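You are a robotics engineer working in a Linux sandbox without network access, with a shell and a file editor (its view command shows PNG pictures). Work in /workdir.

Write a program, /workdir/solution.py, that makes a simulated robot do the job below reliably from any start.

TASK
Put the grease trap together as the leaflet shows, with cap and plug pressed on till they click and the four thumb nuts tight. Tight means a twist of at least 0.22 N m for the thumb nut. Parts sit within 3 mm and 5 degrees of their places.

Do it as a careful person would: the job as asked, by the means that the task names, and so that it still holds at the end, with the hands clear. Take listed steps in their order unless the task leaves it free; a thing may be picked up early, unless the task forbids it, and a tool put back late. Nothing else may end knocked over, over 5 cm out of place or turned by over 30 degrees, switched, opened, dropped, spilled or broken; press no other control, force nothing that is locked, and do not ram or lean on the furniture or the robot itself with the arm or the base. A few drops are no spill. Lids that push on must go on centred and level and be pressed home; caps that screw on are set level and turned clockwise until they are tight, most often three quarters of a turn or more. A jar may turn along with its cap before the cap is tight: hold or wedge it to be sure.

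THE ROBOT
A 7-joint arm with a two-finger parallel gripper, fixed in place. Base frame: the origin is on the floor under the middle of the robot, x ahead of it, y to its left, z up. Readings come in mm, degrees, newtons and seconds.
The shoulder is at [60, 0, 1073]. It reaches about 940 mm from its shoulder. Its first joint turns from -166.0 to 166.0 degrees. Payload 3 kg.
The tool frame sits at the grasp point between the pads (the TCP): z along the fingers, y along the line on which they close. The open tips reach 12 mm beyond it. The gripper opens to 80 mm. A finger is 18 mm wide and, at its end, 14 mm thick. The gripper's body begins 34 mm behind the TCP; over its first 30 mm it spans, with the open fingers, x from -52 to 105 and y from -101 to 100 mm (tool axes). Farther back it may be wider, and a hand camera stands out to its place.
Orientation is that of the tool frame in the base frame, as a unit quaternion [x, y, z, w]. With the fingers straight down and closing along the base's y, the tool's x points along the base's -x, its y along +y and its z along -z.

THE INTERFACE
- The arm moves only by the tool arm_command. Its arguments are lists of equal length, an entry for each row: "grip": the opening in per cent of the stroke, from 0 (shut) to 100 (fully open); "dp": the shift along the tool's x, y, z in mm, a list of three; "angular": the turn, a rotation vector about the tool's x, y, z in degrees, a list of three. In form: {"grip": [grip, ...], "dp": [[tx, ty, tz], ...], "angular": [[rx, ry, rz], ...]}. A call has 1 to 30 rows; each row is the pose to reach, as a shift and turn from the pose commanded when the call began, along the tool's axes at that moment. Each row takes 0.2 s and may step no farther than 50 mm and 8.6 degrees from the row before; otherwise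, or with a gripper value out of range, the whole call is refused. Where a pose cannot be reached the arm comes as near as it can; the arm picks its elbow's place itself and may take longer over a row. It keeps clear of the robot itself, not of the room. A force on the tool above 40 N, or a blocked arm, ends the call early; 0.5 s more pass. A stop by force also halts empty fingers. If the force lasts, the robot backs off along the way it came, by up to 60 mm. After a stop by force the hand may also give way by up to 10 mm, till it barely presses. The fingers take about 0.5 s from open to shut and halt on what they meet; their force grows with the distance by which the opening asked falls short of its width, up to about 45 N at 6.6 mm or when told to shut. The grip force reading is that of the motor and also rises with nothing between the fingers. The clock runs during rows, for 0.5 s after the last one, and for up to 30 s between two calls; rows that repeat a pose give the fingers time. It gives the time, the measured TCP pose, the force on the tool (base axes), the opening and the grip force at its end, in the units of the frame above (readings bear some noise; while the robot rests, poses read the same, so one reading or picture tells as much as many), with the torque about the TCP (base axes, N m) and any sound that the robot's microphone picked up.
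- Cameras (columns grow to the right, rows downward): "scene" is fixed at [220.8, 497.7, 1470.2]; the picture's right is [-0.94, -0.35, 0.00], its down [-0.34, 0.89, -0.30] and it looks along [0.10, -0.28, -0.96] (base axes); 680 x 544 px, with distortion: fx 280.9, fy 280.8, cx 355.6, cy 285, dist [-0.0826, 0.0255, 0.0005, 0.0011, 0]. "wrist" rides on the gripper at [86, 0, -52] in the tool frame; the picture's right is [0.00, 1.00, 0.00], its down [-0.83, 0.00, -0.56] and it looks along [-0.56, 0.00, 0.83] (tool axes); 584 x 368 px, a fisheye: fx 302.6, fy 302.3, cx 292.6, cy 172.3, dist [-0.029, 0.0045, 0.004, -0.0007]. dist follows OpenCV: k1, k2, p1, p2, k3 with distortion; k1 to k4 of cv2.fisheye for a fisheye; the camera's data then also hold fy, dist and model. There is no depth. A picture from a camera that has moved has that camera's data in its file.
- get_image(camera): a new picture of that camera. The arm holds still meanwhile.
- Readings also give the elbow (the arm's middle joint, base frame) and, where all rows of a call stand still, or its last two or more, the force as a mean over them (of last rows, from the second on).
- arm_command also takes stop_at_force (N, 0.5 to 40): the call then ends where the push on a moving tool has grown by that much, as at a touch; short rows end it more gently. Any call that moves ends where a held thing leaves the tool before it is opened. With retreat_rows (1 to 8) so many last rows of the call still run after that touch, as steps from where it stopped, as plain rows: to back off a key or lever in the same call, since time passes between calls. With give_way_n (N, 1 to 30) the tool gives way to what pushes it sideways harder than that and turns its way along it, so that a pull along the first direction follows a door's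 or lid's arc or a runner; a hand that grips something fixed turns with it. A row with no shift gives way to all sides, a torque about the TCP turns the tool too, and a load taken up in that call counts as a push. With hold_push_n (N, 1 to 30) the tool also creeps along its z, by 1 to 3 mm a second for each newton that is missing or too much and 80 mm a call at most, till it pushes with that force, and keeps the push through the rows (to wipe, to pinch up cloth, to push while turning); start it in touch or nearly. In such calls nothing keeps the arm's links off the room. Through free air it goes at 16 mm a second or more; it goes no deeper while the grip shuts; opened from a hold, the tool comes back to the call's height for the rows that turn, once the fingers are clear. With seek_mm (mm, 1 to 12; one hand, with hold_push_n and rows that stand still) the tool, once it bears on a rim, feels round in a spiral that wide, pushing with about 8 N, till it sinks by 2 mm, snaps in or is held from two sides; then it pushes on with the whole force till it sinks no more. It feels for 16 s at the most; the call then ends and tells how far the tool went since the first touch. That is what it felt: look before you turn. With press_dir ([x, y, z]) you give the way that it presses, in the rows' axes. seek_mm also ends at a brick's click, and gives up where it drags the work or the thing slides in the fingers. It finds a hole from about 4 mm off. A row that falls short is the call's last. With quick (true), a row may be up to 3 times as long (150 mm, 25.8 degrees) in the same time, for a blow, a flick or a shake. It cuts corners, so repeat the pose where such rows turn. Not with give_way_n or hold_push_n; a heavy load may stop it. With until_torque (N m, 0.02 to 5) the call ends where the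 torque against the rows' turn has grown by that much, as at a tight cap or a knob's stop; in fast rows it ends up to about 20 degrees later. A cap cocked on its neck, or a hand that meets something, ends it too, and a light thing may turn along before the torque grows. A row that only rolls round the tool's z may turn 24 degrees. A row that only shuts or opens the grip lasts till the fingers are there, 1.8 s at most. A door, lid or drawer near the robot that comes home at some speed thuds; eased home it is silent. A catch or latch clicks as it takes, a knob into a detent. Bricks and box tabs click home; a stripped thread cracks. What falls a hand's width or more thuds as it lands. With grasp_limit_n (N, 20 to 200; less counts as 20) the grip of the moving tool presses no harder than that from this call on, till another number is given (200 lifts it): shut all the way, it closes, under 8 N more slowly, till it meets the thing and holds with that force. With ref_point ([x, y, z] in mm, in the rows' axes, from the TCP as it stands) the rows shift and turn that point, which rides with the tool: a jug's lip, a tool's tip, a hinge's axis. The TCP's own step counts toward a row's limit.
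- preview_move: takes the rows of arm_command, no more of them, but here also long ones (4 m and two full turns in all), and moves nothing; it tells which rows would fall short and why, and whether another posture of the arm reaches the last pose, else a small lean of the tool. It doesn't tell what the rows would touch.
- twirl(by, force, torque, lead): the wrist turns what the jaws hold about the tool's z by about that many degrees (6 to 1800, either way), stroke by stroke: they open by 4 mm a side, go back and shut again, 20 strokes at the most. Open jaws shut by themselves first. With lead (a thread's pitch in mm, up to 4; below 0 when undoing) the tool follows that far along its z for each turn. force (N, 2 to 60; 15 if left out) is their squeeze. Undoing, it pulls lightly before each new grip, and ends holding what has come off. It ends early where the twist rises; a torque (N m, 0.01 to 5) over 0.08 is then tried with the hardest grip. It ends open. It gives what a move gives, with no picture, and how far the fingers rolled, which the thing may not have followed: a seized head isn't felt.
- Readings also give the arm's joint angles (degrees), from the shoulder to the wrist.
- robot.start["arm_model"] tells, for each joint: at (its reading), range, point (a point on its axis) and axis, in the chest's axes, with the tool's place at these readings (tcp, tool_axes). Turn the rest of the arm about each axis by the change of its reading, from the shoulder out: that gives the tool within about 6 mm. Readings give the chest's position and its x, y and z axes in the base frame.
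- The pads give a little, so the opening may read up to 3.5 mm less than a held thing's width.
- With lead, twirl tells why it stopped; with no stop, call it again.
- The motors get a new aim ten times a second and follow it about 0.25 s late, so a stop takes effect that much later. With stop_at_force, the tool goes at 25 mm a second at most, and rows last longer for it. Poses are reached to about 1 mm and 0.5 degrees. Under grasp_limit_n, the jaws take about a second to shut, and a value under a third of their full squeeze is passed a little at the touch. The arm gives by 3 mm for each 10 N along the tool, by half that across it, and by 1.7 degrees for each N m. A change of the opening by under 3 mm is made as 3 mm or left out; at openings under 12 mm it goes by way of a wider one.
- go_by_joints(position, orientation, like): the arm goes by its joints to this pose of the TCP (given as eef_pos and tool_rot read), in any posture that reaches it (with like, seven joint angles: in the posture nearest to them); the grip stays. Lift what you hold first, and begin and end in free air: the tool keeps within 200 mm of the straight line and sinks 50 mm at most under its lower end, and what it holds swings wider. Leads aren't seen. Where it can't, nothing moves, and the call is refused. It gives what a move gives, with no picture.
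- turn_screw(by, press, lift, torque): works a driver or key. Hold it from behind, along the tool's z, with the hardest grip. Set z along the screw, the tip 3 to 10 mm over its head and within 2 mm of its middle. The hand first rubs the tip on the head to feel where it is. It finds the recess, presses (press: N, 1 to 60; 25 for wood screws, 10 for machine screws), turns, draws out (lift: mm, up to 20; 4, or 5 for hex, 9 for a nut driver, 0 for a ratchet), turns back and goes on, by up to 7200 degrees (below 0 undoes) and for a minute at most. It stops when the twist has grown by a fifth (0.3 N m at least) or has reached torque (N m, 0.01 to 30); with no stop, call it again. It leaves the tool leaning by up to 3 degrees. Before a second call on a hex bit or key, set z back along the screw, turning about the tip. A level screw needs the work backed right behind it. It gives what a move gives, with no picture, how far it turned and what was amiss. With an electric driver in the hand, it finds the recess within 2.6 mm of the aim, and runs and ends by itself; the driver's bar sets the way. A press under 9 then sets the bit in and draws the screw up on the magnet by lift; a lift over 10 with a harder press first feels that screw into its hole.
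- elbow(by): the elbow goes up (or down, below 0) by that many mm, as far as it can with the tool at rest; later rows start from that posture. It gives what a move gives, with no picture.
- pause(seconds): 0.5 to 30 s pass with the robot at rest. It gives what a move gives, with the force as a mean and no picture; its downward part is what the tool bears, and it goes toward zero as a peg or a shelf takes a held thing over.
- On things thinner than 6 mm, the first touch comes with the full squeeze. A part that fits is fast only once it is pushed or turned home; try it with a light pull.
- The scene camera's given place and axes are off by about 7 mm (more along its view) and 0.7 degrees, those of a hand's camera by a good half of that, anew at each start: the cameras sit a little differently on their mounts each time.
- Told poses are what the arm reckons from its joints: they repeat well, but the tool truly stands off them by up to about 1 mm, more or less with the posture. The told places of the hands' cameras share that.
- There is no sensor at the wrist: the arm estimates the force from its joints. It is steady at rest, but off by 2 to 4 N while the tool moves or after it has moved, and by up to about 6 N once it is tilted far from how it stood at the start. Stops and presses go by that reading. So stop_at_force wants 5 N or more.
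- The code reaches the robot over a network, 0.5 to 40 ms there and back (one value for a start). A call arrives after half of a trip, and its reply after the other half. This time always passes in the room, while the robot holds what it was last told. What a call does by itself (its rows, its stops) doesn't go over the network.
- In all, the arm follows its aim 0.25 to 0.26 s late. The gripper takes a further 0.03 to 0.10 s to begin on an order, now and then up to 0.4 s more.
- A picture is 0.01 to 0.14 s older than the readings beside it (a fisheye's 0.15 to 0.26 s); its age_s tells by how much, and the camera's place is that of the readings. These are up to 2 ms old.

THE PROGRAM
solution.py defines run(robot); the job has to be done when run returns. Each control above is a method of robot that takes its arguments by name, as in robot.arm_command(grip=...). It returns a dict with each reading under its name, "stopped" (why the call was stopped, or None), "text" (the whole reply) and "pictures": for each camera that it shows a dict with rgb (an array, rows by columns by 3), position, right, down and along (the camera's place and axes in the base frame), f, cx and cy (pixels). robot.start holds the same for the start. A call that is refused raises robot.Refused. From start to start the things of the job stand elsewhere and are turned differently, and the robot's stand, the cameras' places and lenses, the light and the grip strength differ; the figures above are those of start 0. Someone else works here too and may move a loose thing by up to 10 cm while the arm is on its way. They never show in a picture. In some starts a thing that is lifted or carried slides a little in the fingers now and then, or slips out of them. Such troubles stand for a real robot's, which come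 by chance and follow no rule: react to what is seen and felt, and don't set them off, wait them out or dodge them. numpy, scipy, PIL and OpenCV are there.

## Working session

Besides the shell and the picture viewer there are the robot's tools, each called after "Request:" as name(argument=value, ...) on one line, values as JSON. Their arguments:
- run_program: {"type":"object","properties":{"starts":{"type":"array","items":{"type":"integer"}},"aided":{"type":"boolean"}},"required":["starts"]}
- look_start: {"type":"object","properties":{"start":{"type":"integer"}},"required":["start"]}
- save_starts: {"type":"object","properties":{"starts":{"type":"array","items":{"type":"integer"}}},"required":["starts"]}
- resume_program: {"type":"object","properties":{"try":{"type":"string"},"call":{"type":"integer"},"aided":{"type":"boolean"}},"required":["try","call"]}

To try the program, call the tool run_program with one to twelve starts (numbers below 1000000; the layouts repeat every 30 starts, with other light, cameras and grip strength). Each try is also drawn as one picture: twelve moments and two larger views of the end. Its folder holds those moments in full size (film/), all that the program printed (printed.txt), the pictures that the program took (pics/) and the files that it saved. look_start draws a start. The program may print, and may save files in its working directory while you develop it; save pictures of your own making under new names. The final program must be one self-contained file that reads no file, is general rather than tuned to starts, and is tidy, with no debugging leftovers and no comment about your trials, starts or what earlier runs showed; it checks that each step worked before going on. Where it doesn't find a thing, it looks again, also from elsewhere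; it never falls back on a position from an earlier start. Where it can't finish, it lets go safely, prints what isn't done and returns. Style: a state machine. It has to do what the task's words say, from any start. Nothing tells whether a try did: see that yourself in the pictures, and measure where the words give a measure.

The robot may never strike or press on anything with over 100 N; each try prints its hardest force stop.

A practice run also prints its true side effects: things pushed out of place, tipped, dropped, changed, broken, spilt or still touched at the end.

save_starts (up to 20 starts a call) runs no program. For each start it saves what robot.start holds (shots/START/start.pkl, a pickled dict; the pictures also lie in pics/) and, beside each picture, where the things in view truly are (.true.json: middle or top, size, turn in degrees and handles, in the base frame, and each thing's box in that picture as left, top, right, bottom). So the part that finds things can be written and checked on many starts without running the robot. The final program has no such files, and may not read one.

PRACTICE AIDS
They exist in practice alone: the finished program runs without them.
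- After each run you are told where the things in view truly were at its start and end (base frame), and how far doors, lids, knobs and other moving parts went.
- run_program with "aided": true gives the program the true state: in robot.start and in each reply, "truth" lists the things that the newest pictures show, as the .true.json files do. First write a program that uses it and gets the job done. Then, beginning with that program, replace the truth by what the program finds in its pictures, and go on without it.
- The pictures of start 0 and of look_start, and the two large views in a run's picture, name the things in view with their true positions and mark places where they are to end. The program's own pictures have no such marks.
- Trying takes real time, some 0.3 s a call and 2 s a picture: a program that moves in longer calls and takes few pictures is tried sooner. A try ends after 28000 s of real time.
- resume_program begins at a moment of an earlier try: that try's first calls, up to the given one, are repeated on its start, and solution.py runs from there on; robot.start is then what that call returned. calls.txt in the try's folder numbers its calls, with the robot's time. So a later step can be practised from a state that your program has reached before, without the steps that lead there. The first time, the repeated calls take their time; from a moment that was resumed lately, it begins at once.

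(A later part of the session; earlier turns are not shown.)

View /workdir/tmp/a.png

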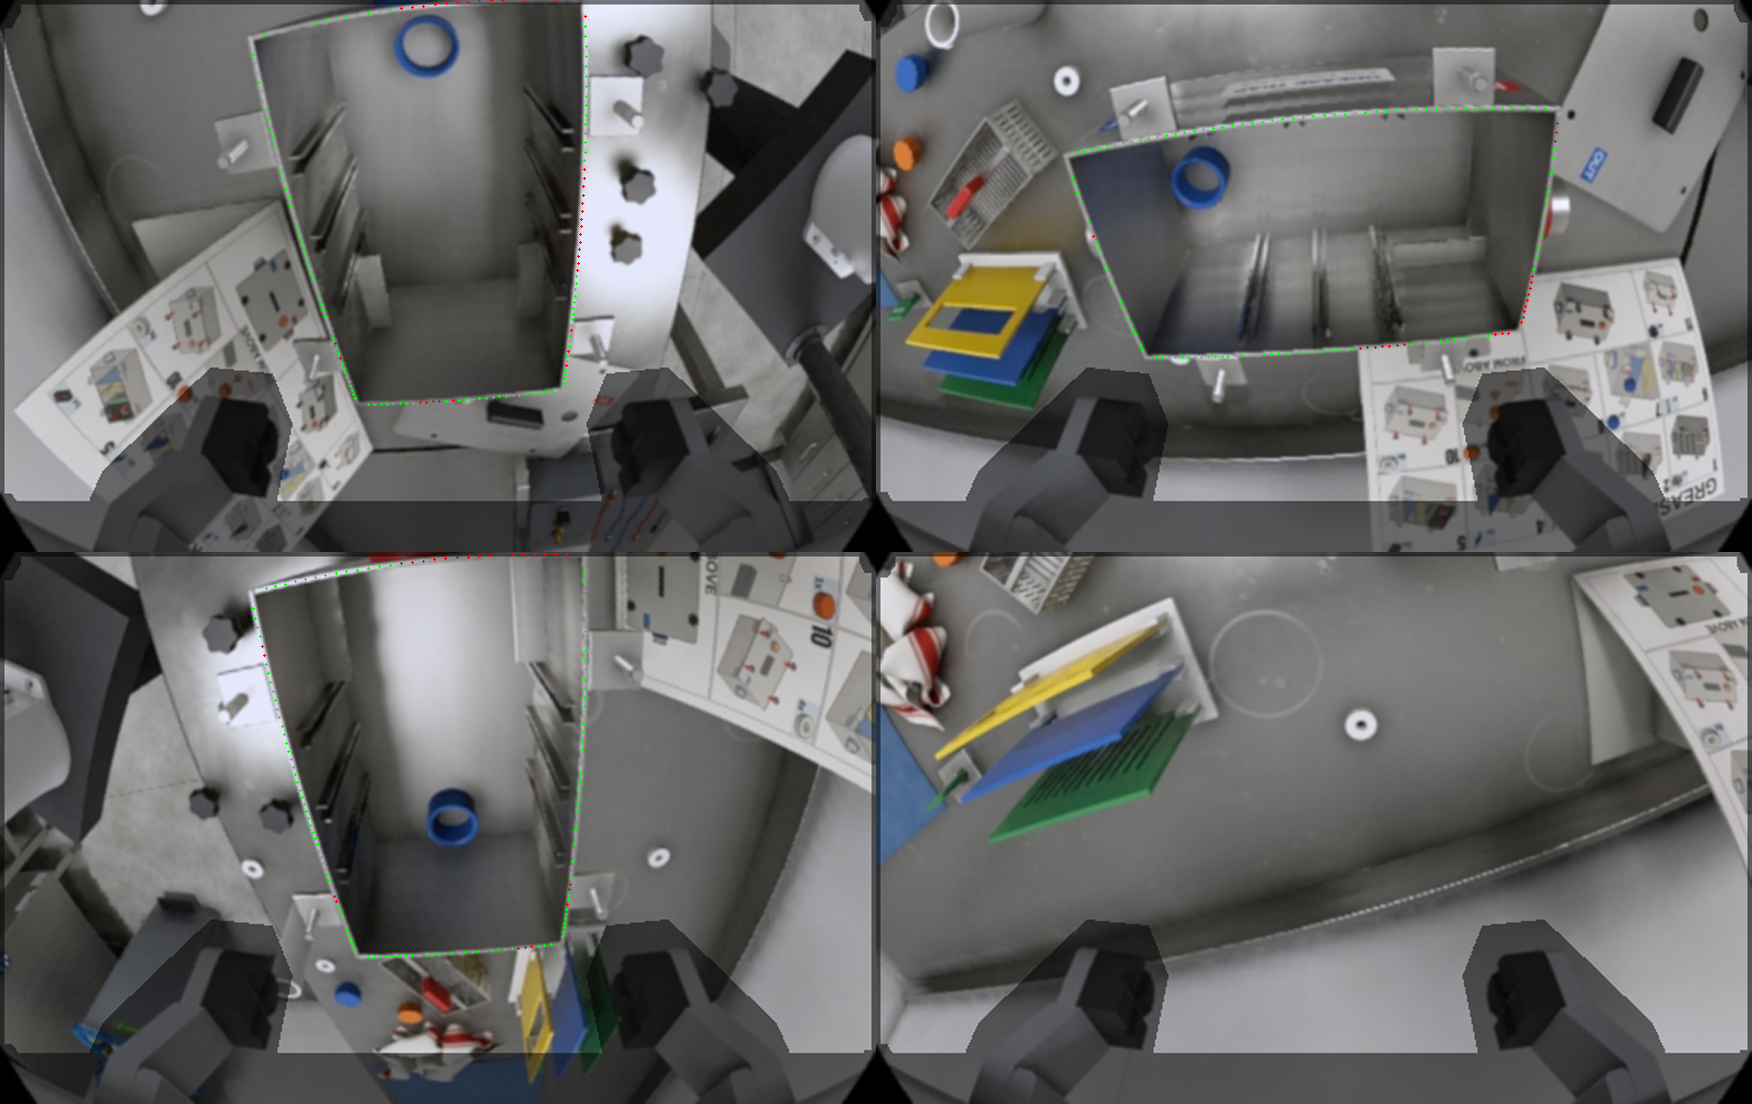

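```bash
cd /workdir && ls . src dev runs && cat src/a_base.py src/b_view.py
```

```text
.:
dev
pics
runs
shots
solution.py
src
start0
tmp

dev:
c1.py
dlib.py
g1.py
g2.py
g3.py
k.py
show.py
t1.py
vlib.py
x1.py
x2.py
x3.py
x4.py
xlib.py

runs:
002_start1
004_start0
005_start0
006_start9
007_start13
008_start33
008_start34
008_start39
009_start36

src:
a_base.py
b_view.py
d_arm.py
"""Puts the grease trap together: plates, basket, dip pipe, cap, lid, plug, washers, thumb nuts.

Lengths are in mm and angles in degrees. A pose is a pair (position, axes) in the base frame.
"""
import cv2
import numpy as np
from scipy.spatial.transform import Rotation

TABLE = 740.0
UP = np.array([0.0, 0.0, 1.0])

# ---------------------------------------------------------------- geometry


def unit(v):
    v = np.asarray(v, float)
    return v / np.linalg.norm(v, axis=-1, keepdims=True)


def turn(vector):
    return Rotation.from_rotvec(vector, degrees=True).as_matrix()


def rotvec(axes):
    return Rotation.from_matrix(axes).as_rotvec(degrees=True)


def yawed(angle):
    c, s = np.cos(np.radians(angle)), np.sin(np.radians(angle))
    return np.array([[c, -s, 0.0], [s, c, 0.0], [0.0, 0.0, 1.0]])


def bearing(v):
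    return float(np.degrees(np.arctan2(v[1], v[0])))


def wrap(angle, low=-180.0, period=360.0):
    return (angle - low) % period + low


def at_height(p, z):
    return np.array([p[0], p[1], z], float)


def apart(p, q):
    return float(np.hypot(p[0] - q[0], p[1] - q[1]))


def compose(a, b):
    return a[0] + a[1] @ b[0], a[1] @ b[1]


def inverse(a):
    return -a[1].T @ a[0], a[1].T


def carry(pose, points):
    """Points given in the frame of a pose, in the frame that the pose is given in."""
    return np.asarray(points, float) @ pose[1].T + pose[0]


def standing(x, y, yaw=0.0, z=TABLE):
    return np.array([x, y, z], float), yawed(yaw)


def shifted(pose, by):
    return pose[0] + by, pose[1]


# ---------------------------------------------------------------- the hand's camera

CAMERA_PLACE = np.array([86.0, 0.0, -52.0])
HUES = {"red": (0, 13), "orange": (22, 11), "yellow": (48, 13), "green": (138, 38), "blue": (219, 22)}


def sample(image, uv):
    flat = np.ascontiguousarray(uv.reshape(-1, uv.shape[-2], 2), np.float32)
    return cv2.remap(image, flat, None, cv2.INTER_CUBIC, borderMode=cv2.BORDER_REPLICATE).reshape(uv.shape[:-1])


def corners(low, high):
    return np.array([[x, y, z] for x in (low[0], high[0]) for y in (low[1], high[1]) for z in (low[2], high[2])], float)


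class View:
    """A picture of the hand's camera. The mount is that camera's error: a shift and a turn in its own axes."""

    def __init__(self, picture, tool_position, opening, mount):
        self.focal = np.array([picture["f"], picture["fy"]])
        self.centre = np.array([picture["cx"], picture["cy"]])
        self.lens = np.array(picture["dist"], float)
        told = Rotation.from_matrix(np.column_stack([picture["right"], picture["down"], picture["along"]])).as_matrix()
        nominal = Rotation.from_matrix([[0, -0.8271, -0.5621], [1, 0, 0], [0, -0.5621, 0.8271]]).as_matrix()
        self.tool = np.array(tool_position, float), told @ nominal.T
        self.told = carry(self.tool, CAMERA_PLACE), told
        self.remount(mount)
        rgb = picture["rgb"].astype(np.float32)
        plain = rgb[(rgb.max(2) - rgb.min(2) < 0.22 * rgb.max(2)) & (rgb.max(2) < 235)].mean(0)
        self.rgb = cv2.GaussianBlur(rgb * (plain.mean() / plain), (0, 0), 0.7)
        self.signals = {}
        self.clear = np.zeros(rgb.shape[:2], np.uint8)
        self.clear[3:-34, 3:-3] = 1
        self.clear[cv2.dilate((cv2.blur(rgb.max(2), (5, 5)) < 1.5).astype(np.uint8), np.ones((15, 15))) > 0] = 0
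        for side in (-1, 1):
            y = side * (opening / 2 + np.array([-1.5, 15.0, 30.0]))
            self.hide(carry(self.tool, np.vstack([corners((-10, y[0], -12), (10, y[1], 13)),
                                                  corners((-12, y[0], -36), (12, y[2], -22))])))

    def remount(self, mount):
        self.eye, self.axes = compose(self.told, (mount[:3], turn(mount[3:])))

    def hide(self, points):
        """Leaves out the part of the picture that a body with these corners covers."""
        spread = (points[:, None] + points[None]).reshape(-1, 3) / 2
        cv2.fillConvexPoly(self.clear, cv2.convexHull(np.round(self.project(spread)).astype(np.int32)), 0)

    def project(self, points):
        p = (np.asarray(points, float) - self.eye) @ self.axes
        off = np.hypot(p[..., 0], p[..., 1]) + 1e-9
        angle = np.minimum(np.arctan2(off, p[..., 2]), 1.6)
        bent = angle * np.polyval([*self.lens[::-1], 1.0], angle ** 2)
        return p[..., :2] * (bent / off)[..., None] * self.focal + self.centre

    def rays(self, uv):
        p = (np.asarray(uv, float) - self.centre) / self.focal
        bent = np.linalg.norm(p, axis=-1) + 1e-9
        angle = bent
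        for _ in range(6):
            angle = bent / np.polyval([*self.lens[::-1], 1.0], angle ** 2)
        return np.concatenate([p * (np.sin(angle) / bent)[..., None], np.cos(angle)[..., None]], -1) @ self.axes.T

    def on_level(self, uv, z):
        ray = self.rays(uv)
        return self.eye + ray * ((z - self.eye[2]) / np.minimum(ray[..., 2], -1e-3))[..., None]

    def shows(self, uv):
        u, v = np.round(uv[..., 0]).astype(int), np.round(uv[..., 1]).astype(int)
        rows, columns = self.clear.shape
        return self.clear[np.clip(v, 0, rows - 1), np.clip(u, 0, columns - 1)] > 0

    def signal(self, name):
        """'light' and 'dark' are brightness; a colour is its strength; 'is ' and a colour goes from 0 to 1."""
        if name not in self.signals:
            if name in ("light", "dark"):
                image = self.rgb.mean(2) * (1 if name == "light" else -1)
            else:
                hue, strength = cv2.split(cv2.cvtColor(self.rgb, cv2.COLOR_RGB2HSV))[0], np.ptp(self.rgb, axis=2)
                middle, width = HUES[name.split()[-1]]
                near = np.clip(1.5 * (1.4 - np.abs(wrap(hue - middle)) / width), 0, 1)
                pure = np.clip((strength / (self.rgb.max(2) + 15) - 0.22) / 0.16, 0, 1)
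                image = near * (pure if name.startswith("is ") else strength)
            self.signals[name] = image.astype(np.float32)
        return self.signals[name]

    def read(self, name, points):
        """The signal at these points; NaN where the picture doesn't show them."""
        uv = self.project(points)
        return np.where(self.shows(uv), sample(self.signal(name), uv), np.nan)


# ---------------------------------------------------------------- fitting outlines to pictures


class Edge:
    """Points on an edge of a model, with its direction and the way that leads out of the body.

    The kind says what the signal does there: 'falls' outwards, 'jumps' either way, or has a 'ridge' 3 mm wide.
    """

    def __init__(self, points, along, outward, signal, kind="falls", weight=1.0):
        self.points = np.asarray(points, float).reshape(-1, 3)
        self.along = np.broadcast_to(along, self.points.shape)
        self.outward = np.broadcast_to(outward, self.points.shape)
        self.signal, self.kind, self.weight = signal, kind, weight


def line_edge(a, b, outward, signal, kind="falls", weight=1.0, spacing=5.0):
    a, b = np.array(a, float), np.array(b, float)
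    count = max(3, int(np.linalg.norm(b - a) / spacing))
    share = (np.arange(count)[:, None] + 0.5) / count
    return Edge(a + (b - a) * share, unit(b - a), outward, signal, kind, weight)


def frame_edges(centre, half_x, half_y, signal, kind="falls", weight=1.0, margin=2.0, spacing=5.0):
    """The four sides of a level rectangle."""
    edges = []
    for out, run in (([half_x, 0, 0], [0, half_y - margin, 0]), ([0, half_y, 0], [half_x - margin, 0, 0])):
        for side in (-1, 1):
            middle = np.add(centre, np.multiply(out, side))
            edges.append(line_edge(middle - run, middle + run, unit(out) * side, signal, kind, weight, spacing))
    return edges


def arc_edge(centre, radius, signal, kind="falls", weight=1.0, middle=0.0, span=360.0, count=36, hole=False):
    angle = np.radians(middle + span * ((np.arange(count) + 0.5) / count - 0.5))
    out = np.column_stack([np.cos(angle), np.sin(angle), 0 * angle])
    return Edge(np.add(centre, out * radius), np.cross(UP, out), -out if hole else out, signal, kind, weight)


def block_edges(eye, low, high, signal, weight=1.0, spacing=4.0):
    """The outline of a block as it is seen from the eye, less its foot."""
    faces = [(axis, side) for axis in range(3) for side in (0, 1)]
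    bounds = np.array([low, high], float)
    seen = {(axis, side): (eye[axis] - bounds[side, axis]) * (2 * side - 1) > 0 for axis, side in faces}
    edges = []
    for first in faces:
        for second in faces:
            if first[0] != second[0] and seen[first] and not seen[second] and (2, 0) not in (first, second):
                ends = bounds.copy()
                outward = np.zeros(3)
                for axis, side in (first, second):
                    ends[:, axis] = bounds[side, axis]
                    outward[axis] = 2 * side - 1
                inset = 0.08 * (ends[1] - ends[0])
                edges.append(line_edge(ends[0] + inset, ends[1] - inset, outward, signal, "falls", weight, spacing))
    return edges


def trace(view, pose, edge, reach):
    """Looks across an edge by so many pixels: where it was seen, the normal there, and how clearly."""
    points = carry(pose, edge.points)
    uv = view.project(points)
    along = unit(view.project(points + 0.5 * edge.along @ pose[1].T) - uv + 1e-9)
    normal = along[:, ::-1] * [1, -1]
    outward = ((view.project(points + 0.5 * edge.outward @ pose[1].T) - uv) * normal).sum(1) * 2
    normal *= np.where(outward < 0, -1, 1)[:, None]
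    offsets = np.arange(-reach, reach + 0.01, 0.25 if reach < 5 else 0.5)
    image = view.signal(edge.signal)

    def profile(shift):
        return sample(image, uv[:, None] + normal[:, None] * (offsets + shift)[..., None])

    if edge.kind == "ridge":
        side = np.clip(2.0 * np.abs(outward), 2.0, 7.0)[:, None]
        inside, outside = profile(-side), profile(side)
        top = (profile(-0.2 * side) + profile(0.2 * side)) / 2
        response = np.minimum(top - inside, top - outside) + 0.1 * (top - inside)
    else:
        response = profile(-1.0) - profile(1.0)
        response = np.abs(response) if edge.kind == "jumps" else response
    best = (response * (1 - 0.4 * (offsets / reach) ** 2)).argmax(1).clip(1, len(offsets) - 2)
    rows = np.arange(len(uv))
    for _ in range(2):
        best = (best + np.argmax([response[rows, best + k] for k in (-1, 0, 1)], axis=0) - 1).clip(1, len(offsets) - 2)
    before, peak, after = (response[rows, best + k] for k in (-1, 0, 1))
    bend = np.minimum(before - 2 * peak + after, -1e-6)
    offset = offsets[best] + np.clip(0.5 * (before - after) / bend, -1, 1) * (offsets[1] - offsets[0])
    found = uv + normal * offset[:, None]
    shown = view.shows(uv) & view.shows(uv + 3 * normal) & view.shows(uv - 3 * normal)
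    clarity = np.clip((peak - 2.0) / 8.0, 0, 1) * (peak >= np.maximum(before, after)) * shown
    return found, normal, clarity, shown


class Fit:
    """Moves a model until its edges lie on those of the pictures.

    model(eye) gives the edges that show from a place; freedom gives, for shifts along the model's axes and turns
    about them, how far off the guess may be (0 holds it). With a mount, the camera's error is found as well.
    """

    def __init__(self, views, model, guess, freedom, reaches=(8, 5, 3, 2), mount=None):
        self.views, self.model, self.guess, self.mount = views, model, guess, mount
        spread = np.array([*freedom, *([0] * 6 if mount is None else [3, 3, 6, 0.5, 0.5, 0.5])], float)
        self.free = np.flatnonzero(spread)
        self.spread = spread[self.free]
        self.change = np.zeros(12)
        self.pose = self.apply(self.change)
        for reach in reaches:
            self.match(reach)
            self.solve(max(0.5, reach / 4))
        self.match(2.5)
        close = np.abs(self.misses(self.change)) < 1.2
        self.shown = float(self.visible.mean())
        self.support = float((self.clarity * close).sum() / max((self.weights * self.visible).sum(), 1e-6))

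    def apply(self, change):
        if self.mount is not None:
            for view in self.views:
                view.remount(self.mount + change[6:])
        return compose(self.guess, (change[:3], turn(change[3:6])))

    def match(self, reach):
        self.matches, columns = [], []
        for view in self.views:
            edges = self.model(carry(inverse(self.pose), view.eye))
            traces = [trace(view, self.pose, edge, reach) for edge in edges]
            found, normal, clarity, shown = (np.concatenate(part) for part in zip(*traces))
            weights = np.concatenate([np.full(len(edge.points), edge.weight) for edge in edges])
            self.matches.append((view, np.vstack([edge.points for edge in edges]), found, normal))
            columns.append((clarity * weights, weights, shown))
        self.clarity, self.weights, self.visible = (np.concatenate(part) for part in zip(*columns))

    def misses(self, change):
        pose = self.apply(change)
        return np.concatenate([((view.project(carry(pose, points)) - found) * normal).sum(1)
                               for view, points, found, normal in self.matches])

    def solve(self, scale):
        miss = self.misses(self.change)
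        slopes = np.column_stack([(self.misses(self.change + 0.01 * np.eye(12)[k]) - miss) * 100 for k in self.free])
        step = np.zeros(len(self.free))
        for width in (3 * scale, 2 * scale, scale, scale, scale):
            weight = self.clarity / (1 + ((miss + slopes @ step) / width) ** 2) ** 2
            step = -np.linalg.solve((slopes.T * weight) @ slopes + np.diag(self.spread ** -2.0),
                                    (slopes.T * weight) @ miss + self.change[self.free] / self.spread ** 2)
        self.change[self.free] += step
        self.pose = self.apply(self.change)
```

```bash
cd /workdir && cat src/d_arm.py dev/dlib.py dev/x4.py dev/vlib.py dev/show.py; ls runs/009_start36
```

```text
# ---------------------------------------------------------------- the arm

SHOULDER = np.array([60.0, 0.0, 1073.0])
FINGERS_DOWN = np.diag([-1.0, 1.0, -1.0])
WRIST_BACK, WRIST_SIDE = 207.0, 88.0    # from the TCP to the point where the wrist joints cross
WRIST_NEAR, WRIST_FAR = 215.0, 716.5    # how far from the shoulder that point can be
SPIN_RANGE = (-105.0, 195.0)            # the hand's heading, counted from straight outwards
STROKE = 80.0


def hand_axes(heading, pitch=0.0, roll=0.0):
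    """Fingers down, the camera looking towards heading; pitch swings the tips that way, roll to its left."""
    return yawed(heading) @ turn([roll, 0, 0]) @ turn([0, -pitch, 0]) @ FINGERS_DOWN


def azimuth(p):
    return bearing(p - SHOULDER)


def wrist_distance(pose):
    back = pose[0] - WRIST_BACK * pose[1][:, 2] - SHOULDER
    along = back @ pose[1][:, 2]
    return float(np.hypot(along, np.sqrt(max(back @ back - along ** 2, 0.0)) - WRIST_SIDE))


def to_polar(pose):
    """A pose as azimuth, radius, height, spin and lean, in which a straight line is a good way to go."""
    angle = azimuth(pose[0])
    axes = yawed(-angle) @ pose[1] @ FINGERS_DOWN
    hinge = np.cross(UP, axes[:, 2])
    size = np.linalg.norm(hinge)
    lean = hinge * np.degrees(np.arctan2(size, axes[2, 2])) / max(size, 1e-9)
    spin = wrap(bearing((turn(-lean) @ axes)[:, 0]), -135.0)
    return np.array([angle, apart(pose[0], SHOULDER), pose[0][2], spin, lean[0], lean[1]])


def from_polar(c):
    p = at_height(SHOULDER, c[2]) + yawed(c[0])[:, 0] * c[1]
    return p, yawed(c[0]) @ turn([c[4], c[5], 0.0]) @ yawed(c[3]) @ FINGERS_DOWN


def in_reach(pose):
    return WRIST_NEAR <= wrist_distance(pose) <= WRIST_FAR and SPIN_RANGE[0] <= to_polar(pose)[3] <= SPIN_RANGE[1]


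def drawn_in(pose, limit=WRIST_FAR):
    """The pose, brought just as much nearer to the robot as the arm's length asks for."""
    for _ in range(6):
        excess = wrist_distance(pose) - limit
        if excess <= 0:
            break
        pose = shifted(pose, -yawed(azimuth(pose[0]))[:, 0] * (excess + 0.05))
    return pose


def in_steps(way, step, step_angle):
    """Poses along way(0..1), easing in and out, no farther apart than the steps."""
    for count in range(1, 400):
        share = np.arange(count + 1) / count
        if count > 3:
            share = 0.4 * share + 0.3 * (1 - np.cos(np.pi * share))
        poses = [way(s) for s in share]
        if all(np.linalg.norm(b[0] - a[0]) <= step and np.trace(a[1].T @ b[1]) >= 1 + 2 * np.cos(np.radians(step_angle))
               for a, b in zip(poses, poses[1:])):
            break
    return poses[1:]


def straight(a, b, step=40.0, step_angle=8.0):
    swing = rotvec(a[1].T @ b[1])
    return in_steps(lambda s: (a[0] + (b[0] - a[0]) * s, a[1] @ turn(swing * s)), step, step_angle)


def round_the_robot(a, b, step=45.0):
    first, last = to_polar(a), to_polar(b)
    return in_steps(lambda s: drawn_in(from_polar(first + (last - first) * s)) if 0 < s < 1 else (b if s else a), step, 8.2)


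class Arm:
    """Sends poses in the base frame as rows, and keeps track of the pose that is commanded."""

    def __init__(self, robot):
        self.robot = robot
        self.read(robot.start)
        self.aim = self.pose
        self.gap = STROKE

    def read(self, reply):
        self.reply = reply
        self.pose = np.array(reply["eef_pos"], float), Rotation.from_quat(reply["tool_rot"]).as_matrix()
        self.force = np.array(reply["ft_force"], float)
        self.opening = reply["opening"]
        return reply

    def send(self, poses, **options):
        """Goes through the poses; tells why it was stopped, or None."""
        for first in range(0, len(poses), 21):
            rows = poses[first:first + 21]
            origin, axes = self.aim
            reply = self.read(self.robot.arm_command(
                grip=[100.0 * self.gap / STROKE] * len(rows),
                dp=[(axes.T @ (p - origin)).tolist() for p, _ in rows],
                angular=[rotvec(axes.T @ r).tolist() for _, r in rows], **options))
            self.aim = rows[-1]
            if reply["stopped"] or "commanded pose is now" in reply["text"] or "hold_push_n" in options:
                self.aim = self.pose
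                return reply["stopped"]
        return None

    def line(self, pose, step=40.0, **options):
        return self.send(straight(self.aim, pose, step), **options)

    def grip(self, gap, **options):
        self.gap = float(np.clip(gap, 0.0, STROKE))
        self.send([self.aim], **options)
        return self.opening

    def travel(self, pose, height, step=45.0):
        """Up to the height, round the robot, and down to the pose."""
        lift = drawn_in(shifted(self.aim, UP * max(height - self.aim[0][2], 0.0)))
        above = drawn_in(shifted(pose, UP * max(height - pose[0][2], 0.0)))
        poses = []
        for a, b, way in ((self.aim, lift, straight), (lift, above, round_the_robot), (above, pose, straight)):
            if np.linalg.norm(a[0] - b[0]) > 0.2 or not np.allclose(a[1], b[1], atol=2e-3):
                poses += way(a, b, step)
        return self.send(poses + [pose] * 2)

import pickle
np.set_printoptions(precision=2,suppress=True,linewidth=170)
def shot(a,name,cam='wrist'):
    o2=a.robot.get_image(camera=cam); pic=o2['pictures'][cam]; o=a.reply
    pickle.dump(dict(pic=pic,p=o['eef_pos'],quat=o['tool_rot'],q=o['joint angles'],opening=o['opening'],truth=o2.get('truth')),open(f'{name}.pkl','wb'))
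    return o2
def say(a,tag):
    o=a.reply; extra=[l for l in o['text'].split('\n') if l.split(':')[0] not in ('time_s','eef_pos','tool_rot','ft_force','wrist_torque','opening','grasp_force','joint angles','elbow','chest position','chest axes',"joints allow a turn about the tool's z of")]
    print(f"{tag}: t={o['time_s']} p={a.pose[0]} d={a.pose[0]-a.aim[0]} dr={rotvec(a.pose[1]@a.aim[1].T)} F={a.force} M={o['wrist_torque']} open={o['opening']} gf={o['grasp_force']} q3={o['joint angles'][2]}",*extra)
def TT(o,name):
    return [standing(*t['centre'][:2],t['yaw']) for t in o['truth'] if t['name']==name]
def trap_model(eye): return frame_edges((0,0,151),134.4,79.5,'light','ridge',margin=6)
def run(robot):
    a=Arm(robot); S=robot.start
    def view(name,mount):
        o=shot(a,name); return View(o['pictures']['wrist'],a.pose[0],a.opening,mount)
    trap=TT(S,'grease trap')[0]; az=azimuth(trap[0]); vs=[]
    for i,h in enumerate((90,-90,0)):
        a.travel(drawn_in((at_height(trap[0]-yawed(az+h)[:,0]*60,1060),hand_axes(az+h)),712),1050); vs.append(view(f't{i}',np.zeros(6)))
    f=Fit(vs,trap_model,trap,(9,9,0,0,0,3),(10,6,4,3,2),mount=np.zeros(6)); trap=f.pose; mount=f.change[6:]; ty=bearing(trap[1][:,0]); print(trap[0],ty,mount)
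    pickle.dump((trap,mount),open('cal.pk','wb'))
    def outward(yaw,p): return yaw if abs(wrap(yaw-azimuth(p)))<=90 else yaw+180
    def pick(name,p,h,gap,hi=1050):
        a.gap=gap; a.travel((p+UP*50,hand_axes(h)),hi); shot(a,name+'_pre')
        a.line((p,hand_axes(h)),15); a.grip(0); say(a,name+' grip'); shot(a,name+'_grip')
        a.line(shifted(a.aim,UP*30),10); a.send([a.aim]*3); say(a,name+' lifted')
    def put(name,p,h,above,gap,hi=1050,f=7):
        a.travel((p+UP*above,hand_axes(h)),hi); say(a,name+' above'); shot(a,name+'_above')
        a.line((p-UP*6,hand_axes(h)),6,stop_at_force=f); a.send([a.aim]*3); say(a,name+' down'); shot(a,name+'_down')
    def leave(name,gap):
        a.grip(gap); a.line(shifted(a.aim,UP*70),20); a.send([a.aim]*2); o=shot(a,name+'_after')
        for t in o['truth']:
            q=carry(inverse(trap),t['centre'])
            if abs(q[0])<140 and abs(q[1])<115 and name.split()[-1][:3] in t['name']+' green yellow blue': print('   ',t['name'],q,t['foot_top_z'],t['yaw'],t['tilt'])
    for name,x in (('screen plate',-47),('weir plate',6),('scum plate',58)):
        t=TT(S,name)[0]; n=name[:4]
        pick(n,at_height(t[0],880),outward(bearing(t[1][:,0]),t[0]),18)
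        put(n,carry(trap,(x,0,135)),outward(ty+90,trap[0]),165,18,1060); leave('plate '+n,18)
    t=TT(S,'strainer basket')[0]
    pick('bask',at_height(t[0],812),outward(bearing(t[1][:,1]),t[0]),30)
    put('bask',carry(trap,(-92.6,0,135)),outward(ty+90,trap[0]),110,30); leave('bask',30)
    t=TT(S,'dip pipe')[0]
    pick('pipe',at_height(t[0],860),azimuth(t[0]),56)
    put('pipe',carry(trap,(101,0,152)),ty+(0 if abs(wrap(ty-az-45))<130 else 180),150,50); leave('pipe',44)
import sys,glob,pickle,time,os
for f in sorted(glob.glob('/workdir/src/[a-e]*.py')): exec(compile(open(f).read(),f,'exec'))
np.set_printoptions(precision=2,suppress=True,linewidth=170)
def load(f,mount=np.zeros(6),told=False):
    d=pickle.load(open(f,'rb')); v=View(d['pic'],d['p'],d['opening'],mount); v.d=d; v.name=f
    if told: v.told=(np.array(d['pic']['position']),v.told[1]); v.remount(mount)
    return v
def truth(run):
    T={}
    for t in pickle.load(open(run+'/truth.pk','rb')): T.setdefault(t['name'],[]).append(standing(*t['centre'][:2],t['yaw']))
    return T
def draw(v,model,pose,sc=3,crop=None,mask=False):
    im=np.clip(v.rgb[:,:,::-1],0,255); im=(255*(im/255.)**.75).astype(np.uint8)
    if mask: im[v.clear==0]//=2
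    im=cv2.resize(im,None,fx=sc,fy=sc,interpolation=cv2.INTER_CUBIC); pts=[]
    for e in model(carry(inverse(pose),v.eye)):
        uv=(v.project(carry(pose,e.points))+.5)*sc-.5; pts.append(uv); cl=trace(v,pose,e,2.5)[2]
        for p,c in zip(uv,cl): cv2.circle(im,tuple(np.round(p).astype(int)),1,(0,255,0) if c>.5 else (0,0,255),-1)
    if crop:
        c=np.vstack(pts).mean(0); im=cv2.getRectSubPix(im,crop,tuple(map(float,c)))
    return im
def tile(ims,cols,out='tmp/a.png'):
    ims=list(ims)
    while len(ims)%cols: ims.append(np.zeros_like(ims[0]))
    cv2.imwrite(out,np.vstack([np.hstack(ims[k:k+cols]) for k in range(0,len(ims),cols)]))
def pp(pose): return np.r_[pose[0],bearing(pose[1][:,0])]
import sys,pickle,cv2,numpy as np
# show.py out scale cols files...
out,sc,cols=sys.argv[1],float(sys.argv[2]),int(sys.argv[3]); ims=[]
for f in sys.argv[4:]:
    rot=f.endswith('@'); f=f.rstrip('@')
    crop=None
    if ':' in f: f,c=f.split(':'); crop=list(map(int,c.split(',')))
    im=pickle.load(open(f,'rb'))['pic']['rgb'][:,:,::-1].copy() if f.endswith('pkl') else cv2.imread(f)
    if crop: im=im[crop[1]:crop[3],crop[0]:crop[2]]
    if rot: im=im[::-1,::-1]
    im=cv2.resize(im,None,fx=sc,fy=sc,interpolation=cv2.INTER_CUBIC if sc>1 else cv2.INTER_AREA); cv2.putText(im,f.split('/')[-1][:-4],(4,16),0,.55,(0,255,255),1); ims.append(im)
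H=max(i.shape[0] for i in ims);W=max(i.shape[1] for i in ims)
ims=[cv2.copyMakeBorder(i,0,H-i.shape[0],0,W-i.shape[1],0) for i in ims]
while len(ims)%cols: ims.append(np.zeros_like(ims[0]))
cv2.imwrite(out,np.vstack([np.hstack(ims[k:k+cols]) for k in range(0,len(ims),cols)]))
bask_above.pkl
bask_after.pkl
bask_down.pkl
bask_grip.pkl
bask_pre.pkl
cal.pk
calls.txt
film
film.png
pics
pipe_above.pkl
pipe_after.pkl
pipe_down.pkl
pipe_grip.pkl
pipe_pre.pkl
plate scre_after.pkl
plate scum_after.pkl
plate weir_after.pkl
printed.txt
scre_above.pkl
scre_down.pkl
scre_grip.pkl
scre_pre.pkl
scum_above.pkl
scum_down.pkl
scum_grip.pkl
scum_pre.pkl
solution.py
t0.pkl
t1.pkl
t2.pkl
weir_above.pkl
weir_down.pkl
weir_grip.pkl
weir_pre.pkl
```

```bash
cd /workdir && R=runs/009_start36; cat $R/printed.txt | cut -c1-260; python3 dev/show.py tmp/a.png 1 3 $R/bask_pre.pkl $R/bask_grip.pkl $R/bask_above.pkl $R/bask_down.pkl $R/bask_after.pkl "$R/plate scum_after.pkl" $R/pipe_above.pkl $R/pipe_down.pkl $R/pipe_after.pkl
```

```text
[459.12 459.68 740.  ] -44.97742859708365 [-0.88  0.32 -1.5   0.13 -0.09  0.01]
scre grip: t=25.4 p=[776.2 272.9 879.3] d=[ 0.2 -0.1 -0.7] dr=[-0.15 -0.06 -0.03] F=[-0.3  0.6  1.3] M=[0.04, 0.1, 0.26] open=4.0 gf=36.1 q3=-17.1 mean force: [-0.39, 0.59, 1.34]
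scre lifted: t=27.7 p=[776.  272.3 909.9] d=[ 0.  -0.7 -0.1] dr=[-0.15 -0.06 -0.03] F=[-1.5  1.3 -2.8] M=[0.03, -0.28, 0.13] open=4.0 gf=36.0 q3=-17.4 mean force: [-1.47, 1.07, -2.68]
scre above: t=33.5 p=[ 425.7  492.8 1039.8] d=[-0.17 -0.1  -0.2 ] dr=[-0.19  0.17 -0.1 ] F=[-0.7  2.2  0.1] M=[-0.22, -0.1, 0.11] open=4.0 gf=35.9 q3=0.5 mean force: [-0.64, 2.11, -0.04]
scre down: t=43.6 p=[426.4 492.9 879.3] d=[0.1 0.  0. ] dr=[0. 0. 0.] F=[-2.2  0.2  1.6] M=[0.03, -0.31, 0.2] open=4.0 gf=35.9 q3=-0.8 mean force: [-2.09, 0.19, 1.55]
    screen plate [-46.28  -0.54  78.  ] [748.0, 887.0] 45.0 0
weir grip: t=55.6 p=[717.7 222.6 880.4] d=[-0.3 -0.4  0.4] dr=[ 0.05  0.1  -0.18] F=[-0.7  0.9  1.5] M=[-0.12, -0.12, 0.17] open=4.0 gf=35.8 q3=-18.4 mean force: [-0.96, 0.94, 1.29]
weir lifted: t=57.9 p=[717.5 222.6 910.7] d=[-0.5 -0.4  0.7] dr=[ 0.05  0.1  -0.18] F=[-0.7  0.5 -0.7] M=[-0.1, -0.13, 0.05] open=4.0 gf=35.9 q3=-19.0 mean force: [-0.58, 0.45, -0.44]
weir above: t=63.8 p=[ 462.6  455.5 1040.2] d=[-0.76  0.06  0.2 ] dr=[ 0.06  0.15 -0.25] F=[-1.1  0.9  1.1] M=[-0.07, -0.12, 0.06] open=4.0 gf=36.3 q3=1.2 mean force: [-1.04, 1.13, 0.79]
weir down: t=73.8 p=[463.3 455.8 880.4] d=[-0.1  0.2  0. ] dr=[0. 0. 0.] F=[-1.5  1.6  1. ] M=[-0.17, -0.23, 0.19] open=4.0 gf=36.2 q3=-1.7 mean force: [-1.54, 1.81, 1.2]
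    weir plate [ 6.05 -0.57 78.  ] [748.0, 887.0] 45.0 0
scum grip: t=85.7 p=[746.7 248.9 879.7] d=[-0.3  0.9 -0.3] dr=[ 0.3   0.11 -0.03] F=[-2.3  0.6  0.8] M=[-0.06, -0.05, 0.05] open=3.5 gf=36.0 q3=-17.4 mean force: [-2.1, 0.66, 1.0]
scum lifted: t=88.0 p=[747.3 248.8 909.2] d=[ 0.3  0.8 -0.8] dr=[0.3  0.11 0.07] F=[-1.3  0.8 -1.6] M=[-0.03, -0.13, 0.16] open=4.0 gf=35.9 q3=-17.7 mean force: [-1.26, 0.95, -1.59]
scum above: t=93.9 p=[ 499.4  418.5 1040.3] d=[-0.75 -0.18  0.3 ] dr=[0.11 0.04 0.01] F=[-1.1  1.8  1. ] M=[-0.25, -0.12, 0.11] open=4.0 gf=36.2 q3=-2.4 mean force: [-0.87, 1.91, 0.98]
scum down: t=103.8 p=[500.  418.9 879.9] d=[0.  0.1 0. ] dr=[0. 0. 0.] F=[-0.9  0.   1.4] M=[-0.11, -0.25, 0.29] open=4.0 gf=36.2 q3=-2.9 mean force: [-1.02, -0.13, 1.45]
    scum plate [57.67  0.12 78.  ] [748.0, 887.0] 45.0 0
bask grip: t=116.3 p=[592.9 203.9 811.5] d=[-0.1  0.9 -0.5] dr=[0.   0.   0.33] F=[-1.4  1.   2. ] M=[-0.02, 0.15, 0.15] open=11.8 gf=36.1 q3=-13.1 mean force: [-1.2, 0.86, 0.94]
bask lifted: t=118.6 p=[593.1 203.3 841.2] d=[ 0.1  0.3 -0.8] dr=[ 0.1  -0.05  0.33] F=[-0.5  1.5 -2.6] M=[-0.09, -0.11, 0.32] open=11.8 gf=36.0 q3=-14.3 mean force: [-0.42, 1.5, -2.53]
bask above: t=125.1 p=[392.9 524.3 985. ] d=[-0.72 -0.83  0.  ] dr=[-0.04  0.11  0.01] F=[-1.4  0.6 -0.9] M=[-0.19, -0.24, 0.07] open=11.8 gf=36.0 q3=3.2 mean force: [-1.4, 0.6, -0.87]
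bask down: t=128.7 p=[392.6 524.8 961.6] d=[-0.1 -0.2  0.6] dr=[ 0.33 -0.49 -0.  ] F=[-0.5  0.7 -1.6] M=[-0.07, 0.1, 0.13] open=12.0 gf=35.9 q3=3.4 mean force: [-0.49, 0.75, -1.65]
    strainer basket [-83.04  13.61  82.  ] [746.0, 897.0] 134.0 88
pipe grip: t=140.6 p=[562.2  98.2 860.1] d=[2.2 0.2 0.1] dr=[ 0.14 -0.22  0.16] F=[0.3 1.3 1. ] M=[-0.2, 0.0, 0.2] open=34.6 gf=35.6 q3=-16.8 mean force: [0.39, 1.11, 1.04]
pipe lifted: t=142.9 p=[561.7  98.3 889.8] d=[ 1.7  0.3 -0.2] dr=[ 0.14 -0.22  0.16] F=[-0.2  1.3 -1.5] M=[-0.25, 0.08, 0.23] open=34.6 gf=35.9 q3=-17.8 mean force: [-0.18, 1.12, -1.6]
pipe above: t=149.9 p=[ 530.8  388.3 1042.8] d=[0.23 0.01 0.8 ] dr=[ 0.12 -0.3   0.2 ] F=[-0.1  0.9  0.2] M=[0.04, 0.06, -0.01] open=34.6 gf=35.9 q3=0.4 mean force: [-0.23, 0.84, 0.42]
pipe down: t=159.2 p=[531.3 389.3 897.5] d=[0.  0.1 0. ] dr=[0. 0. 0.] F=[-0.8  0.8  1.4] M=[-0.1, -0.17, 0.07] open=34.6 gf=35.9 q3=-2.1 mean force: [-0.8, 0.89, 1.49]
    dip pipe [88.78 -1.31 90.  ] [769.0, 892.0] 59.0 11
```

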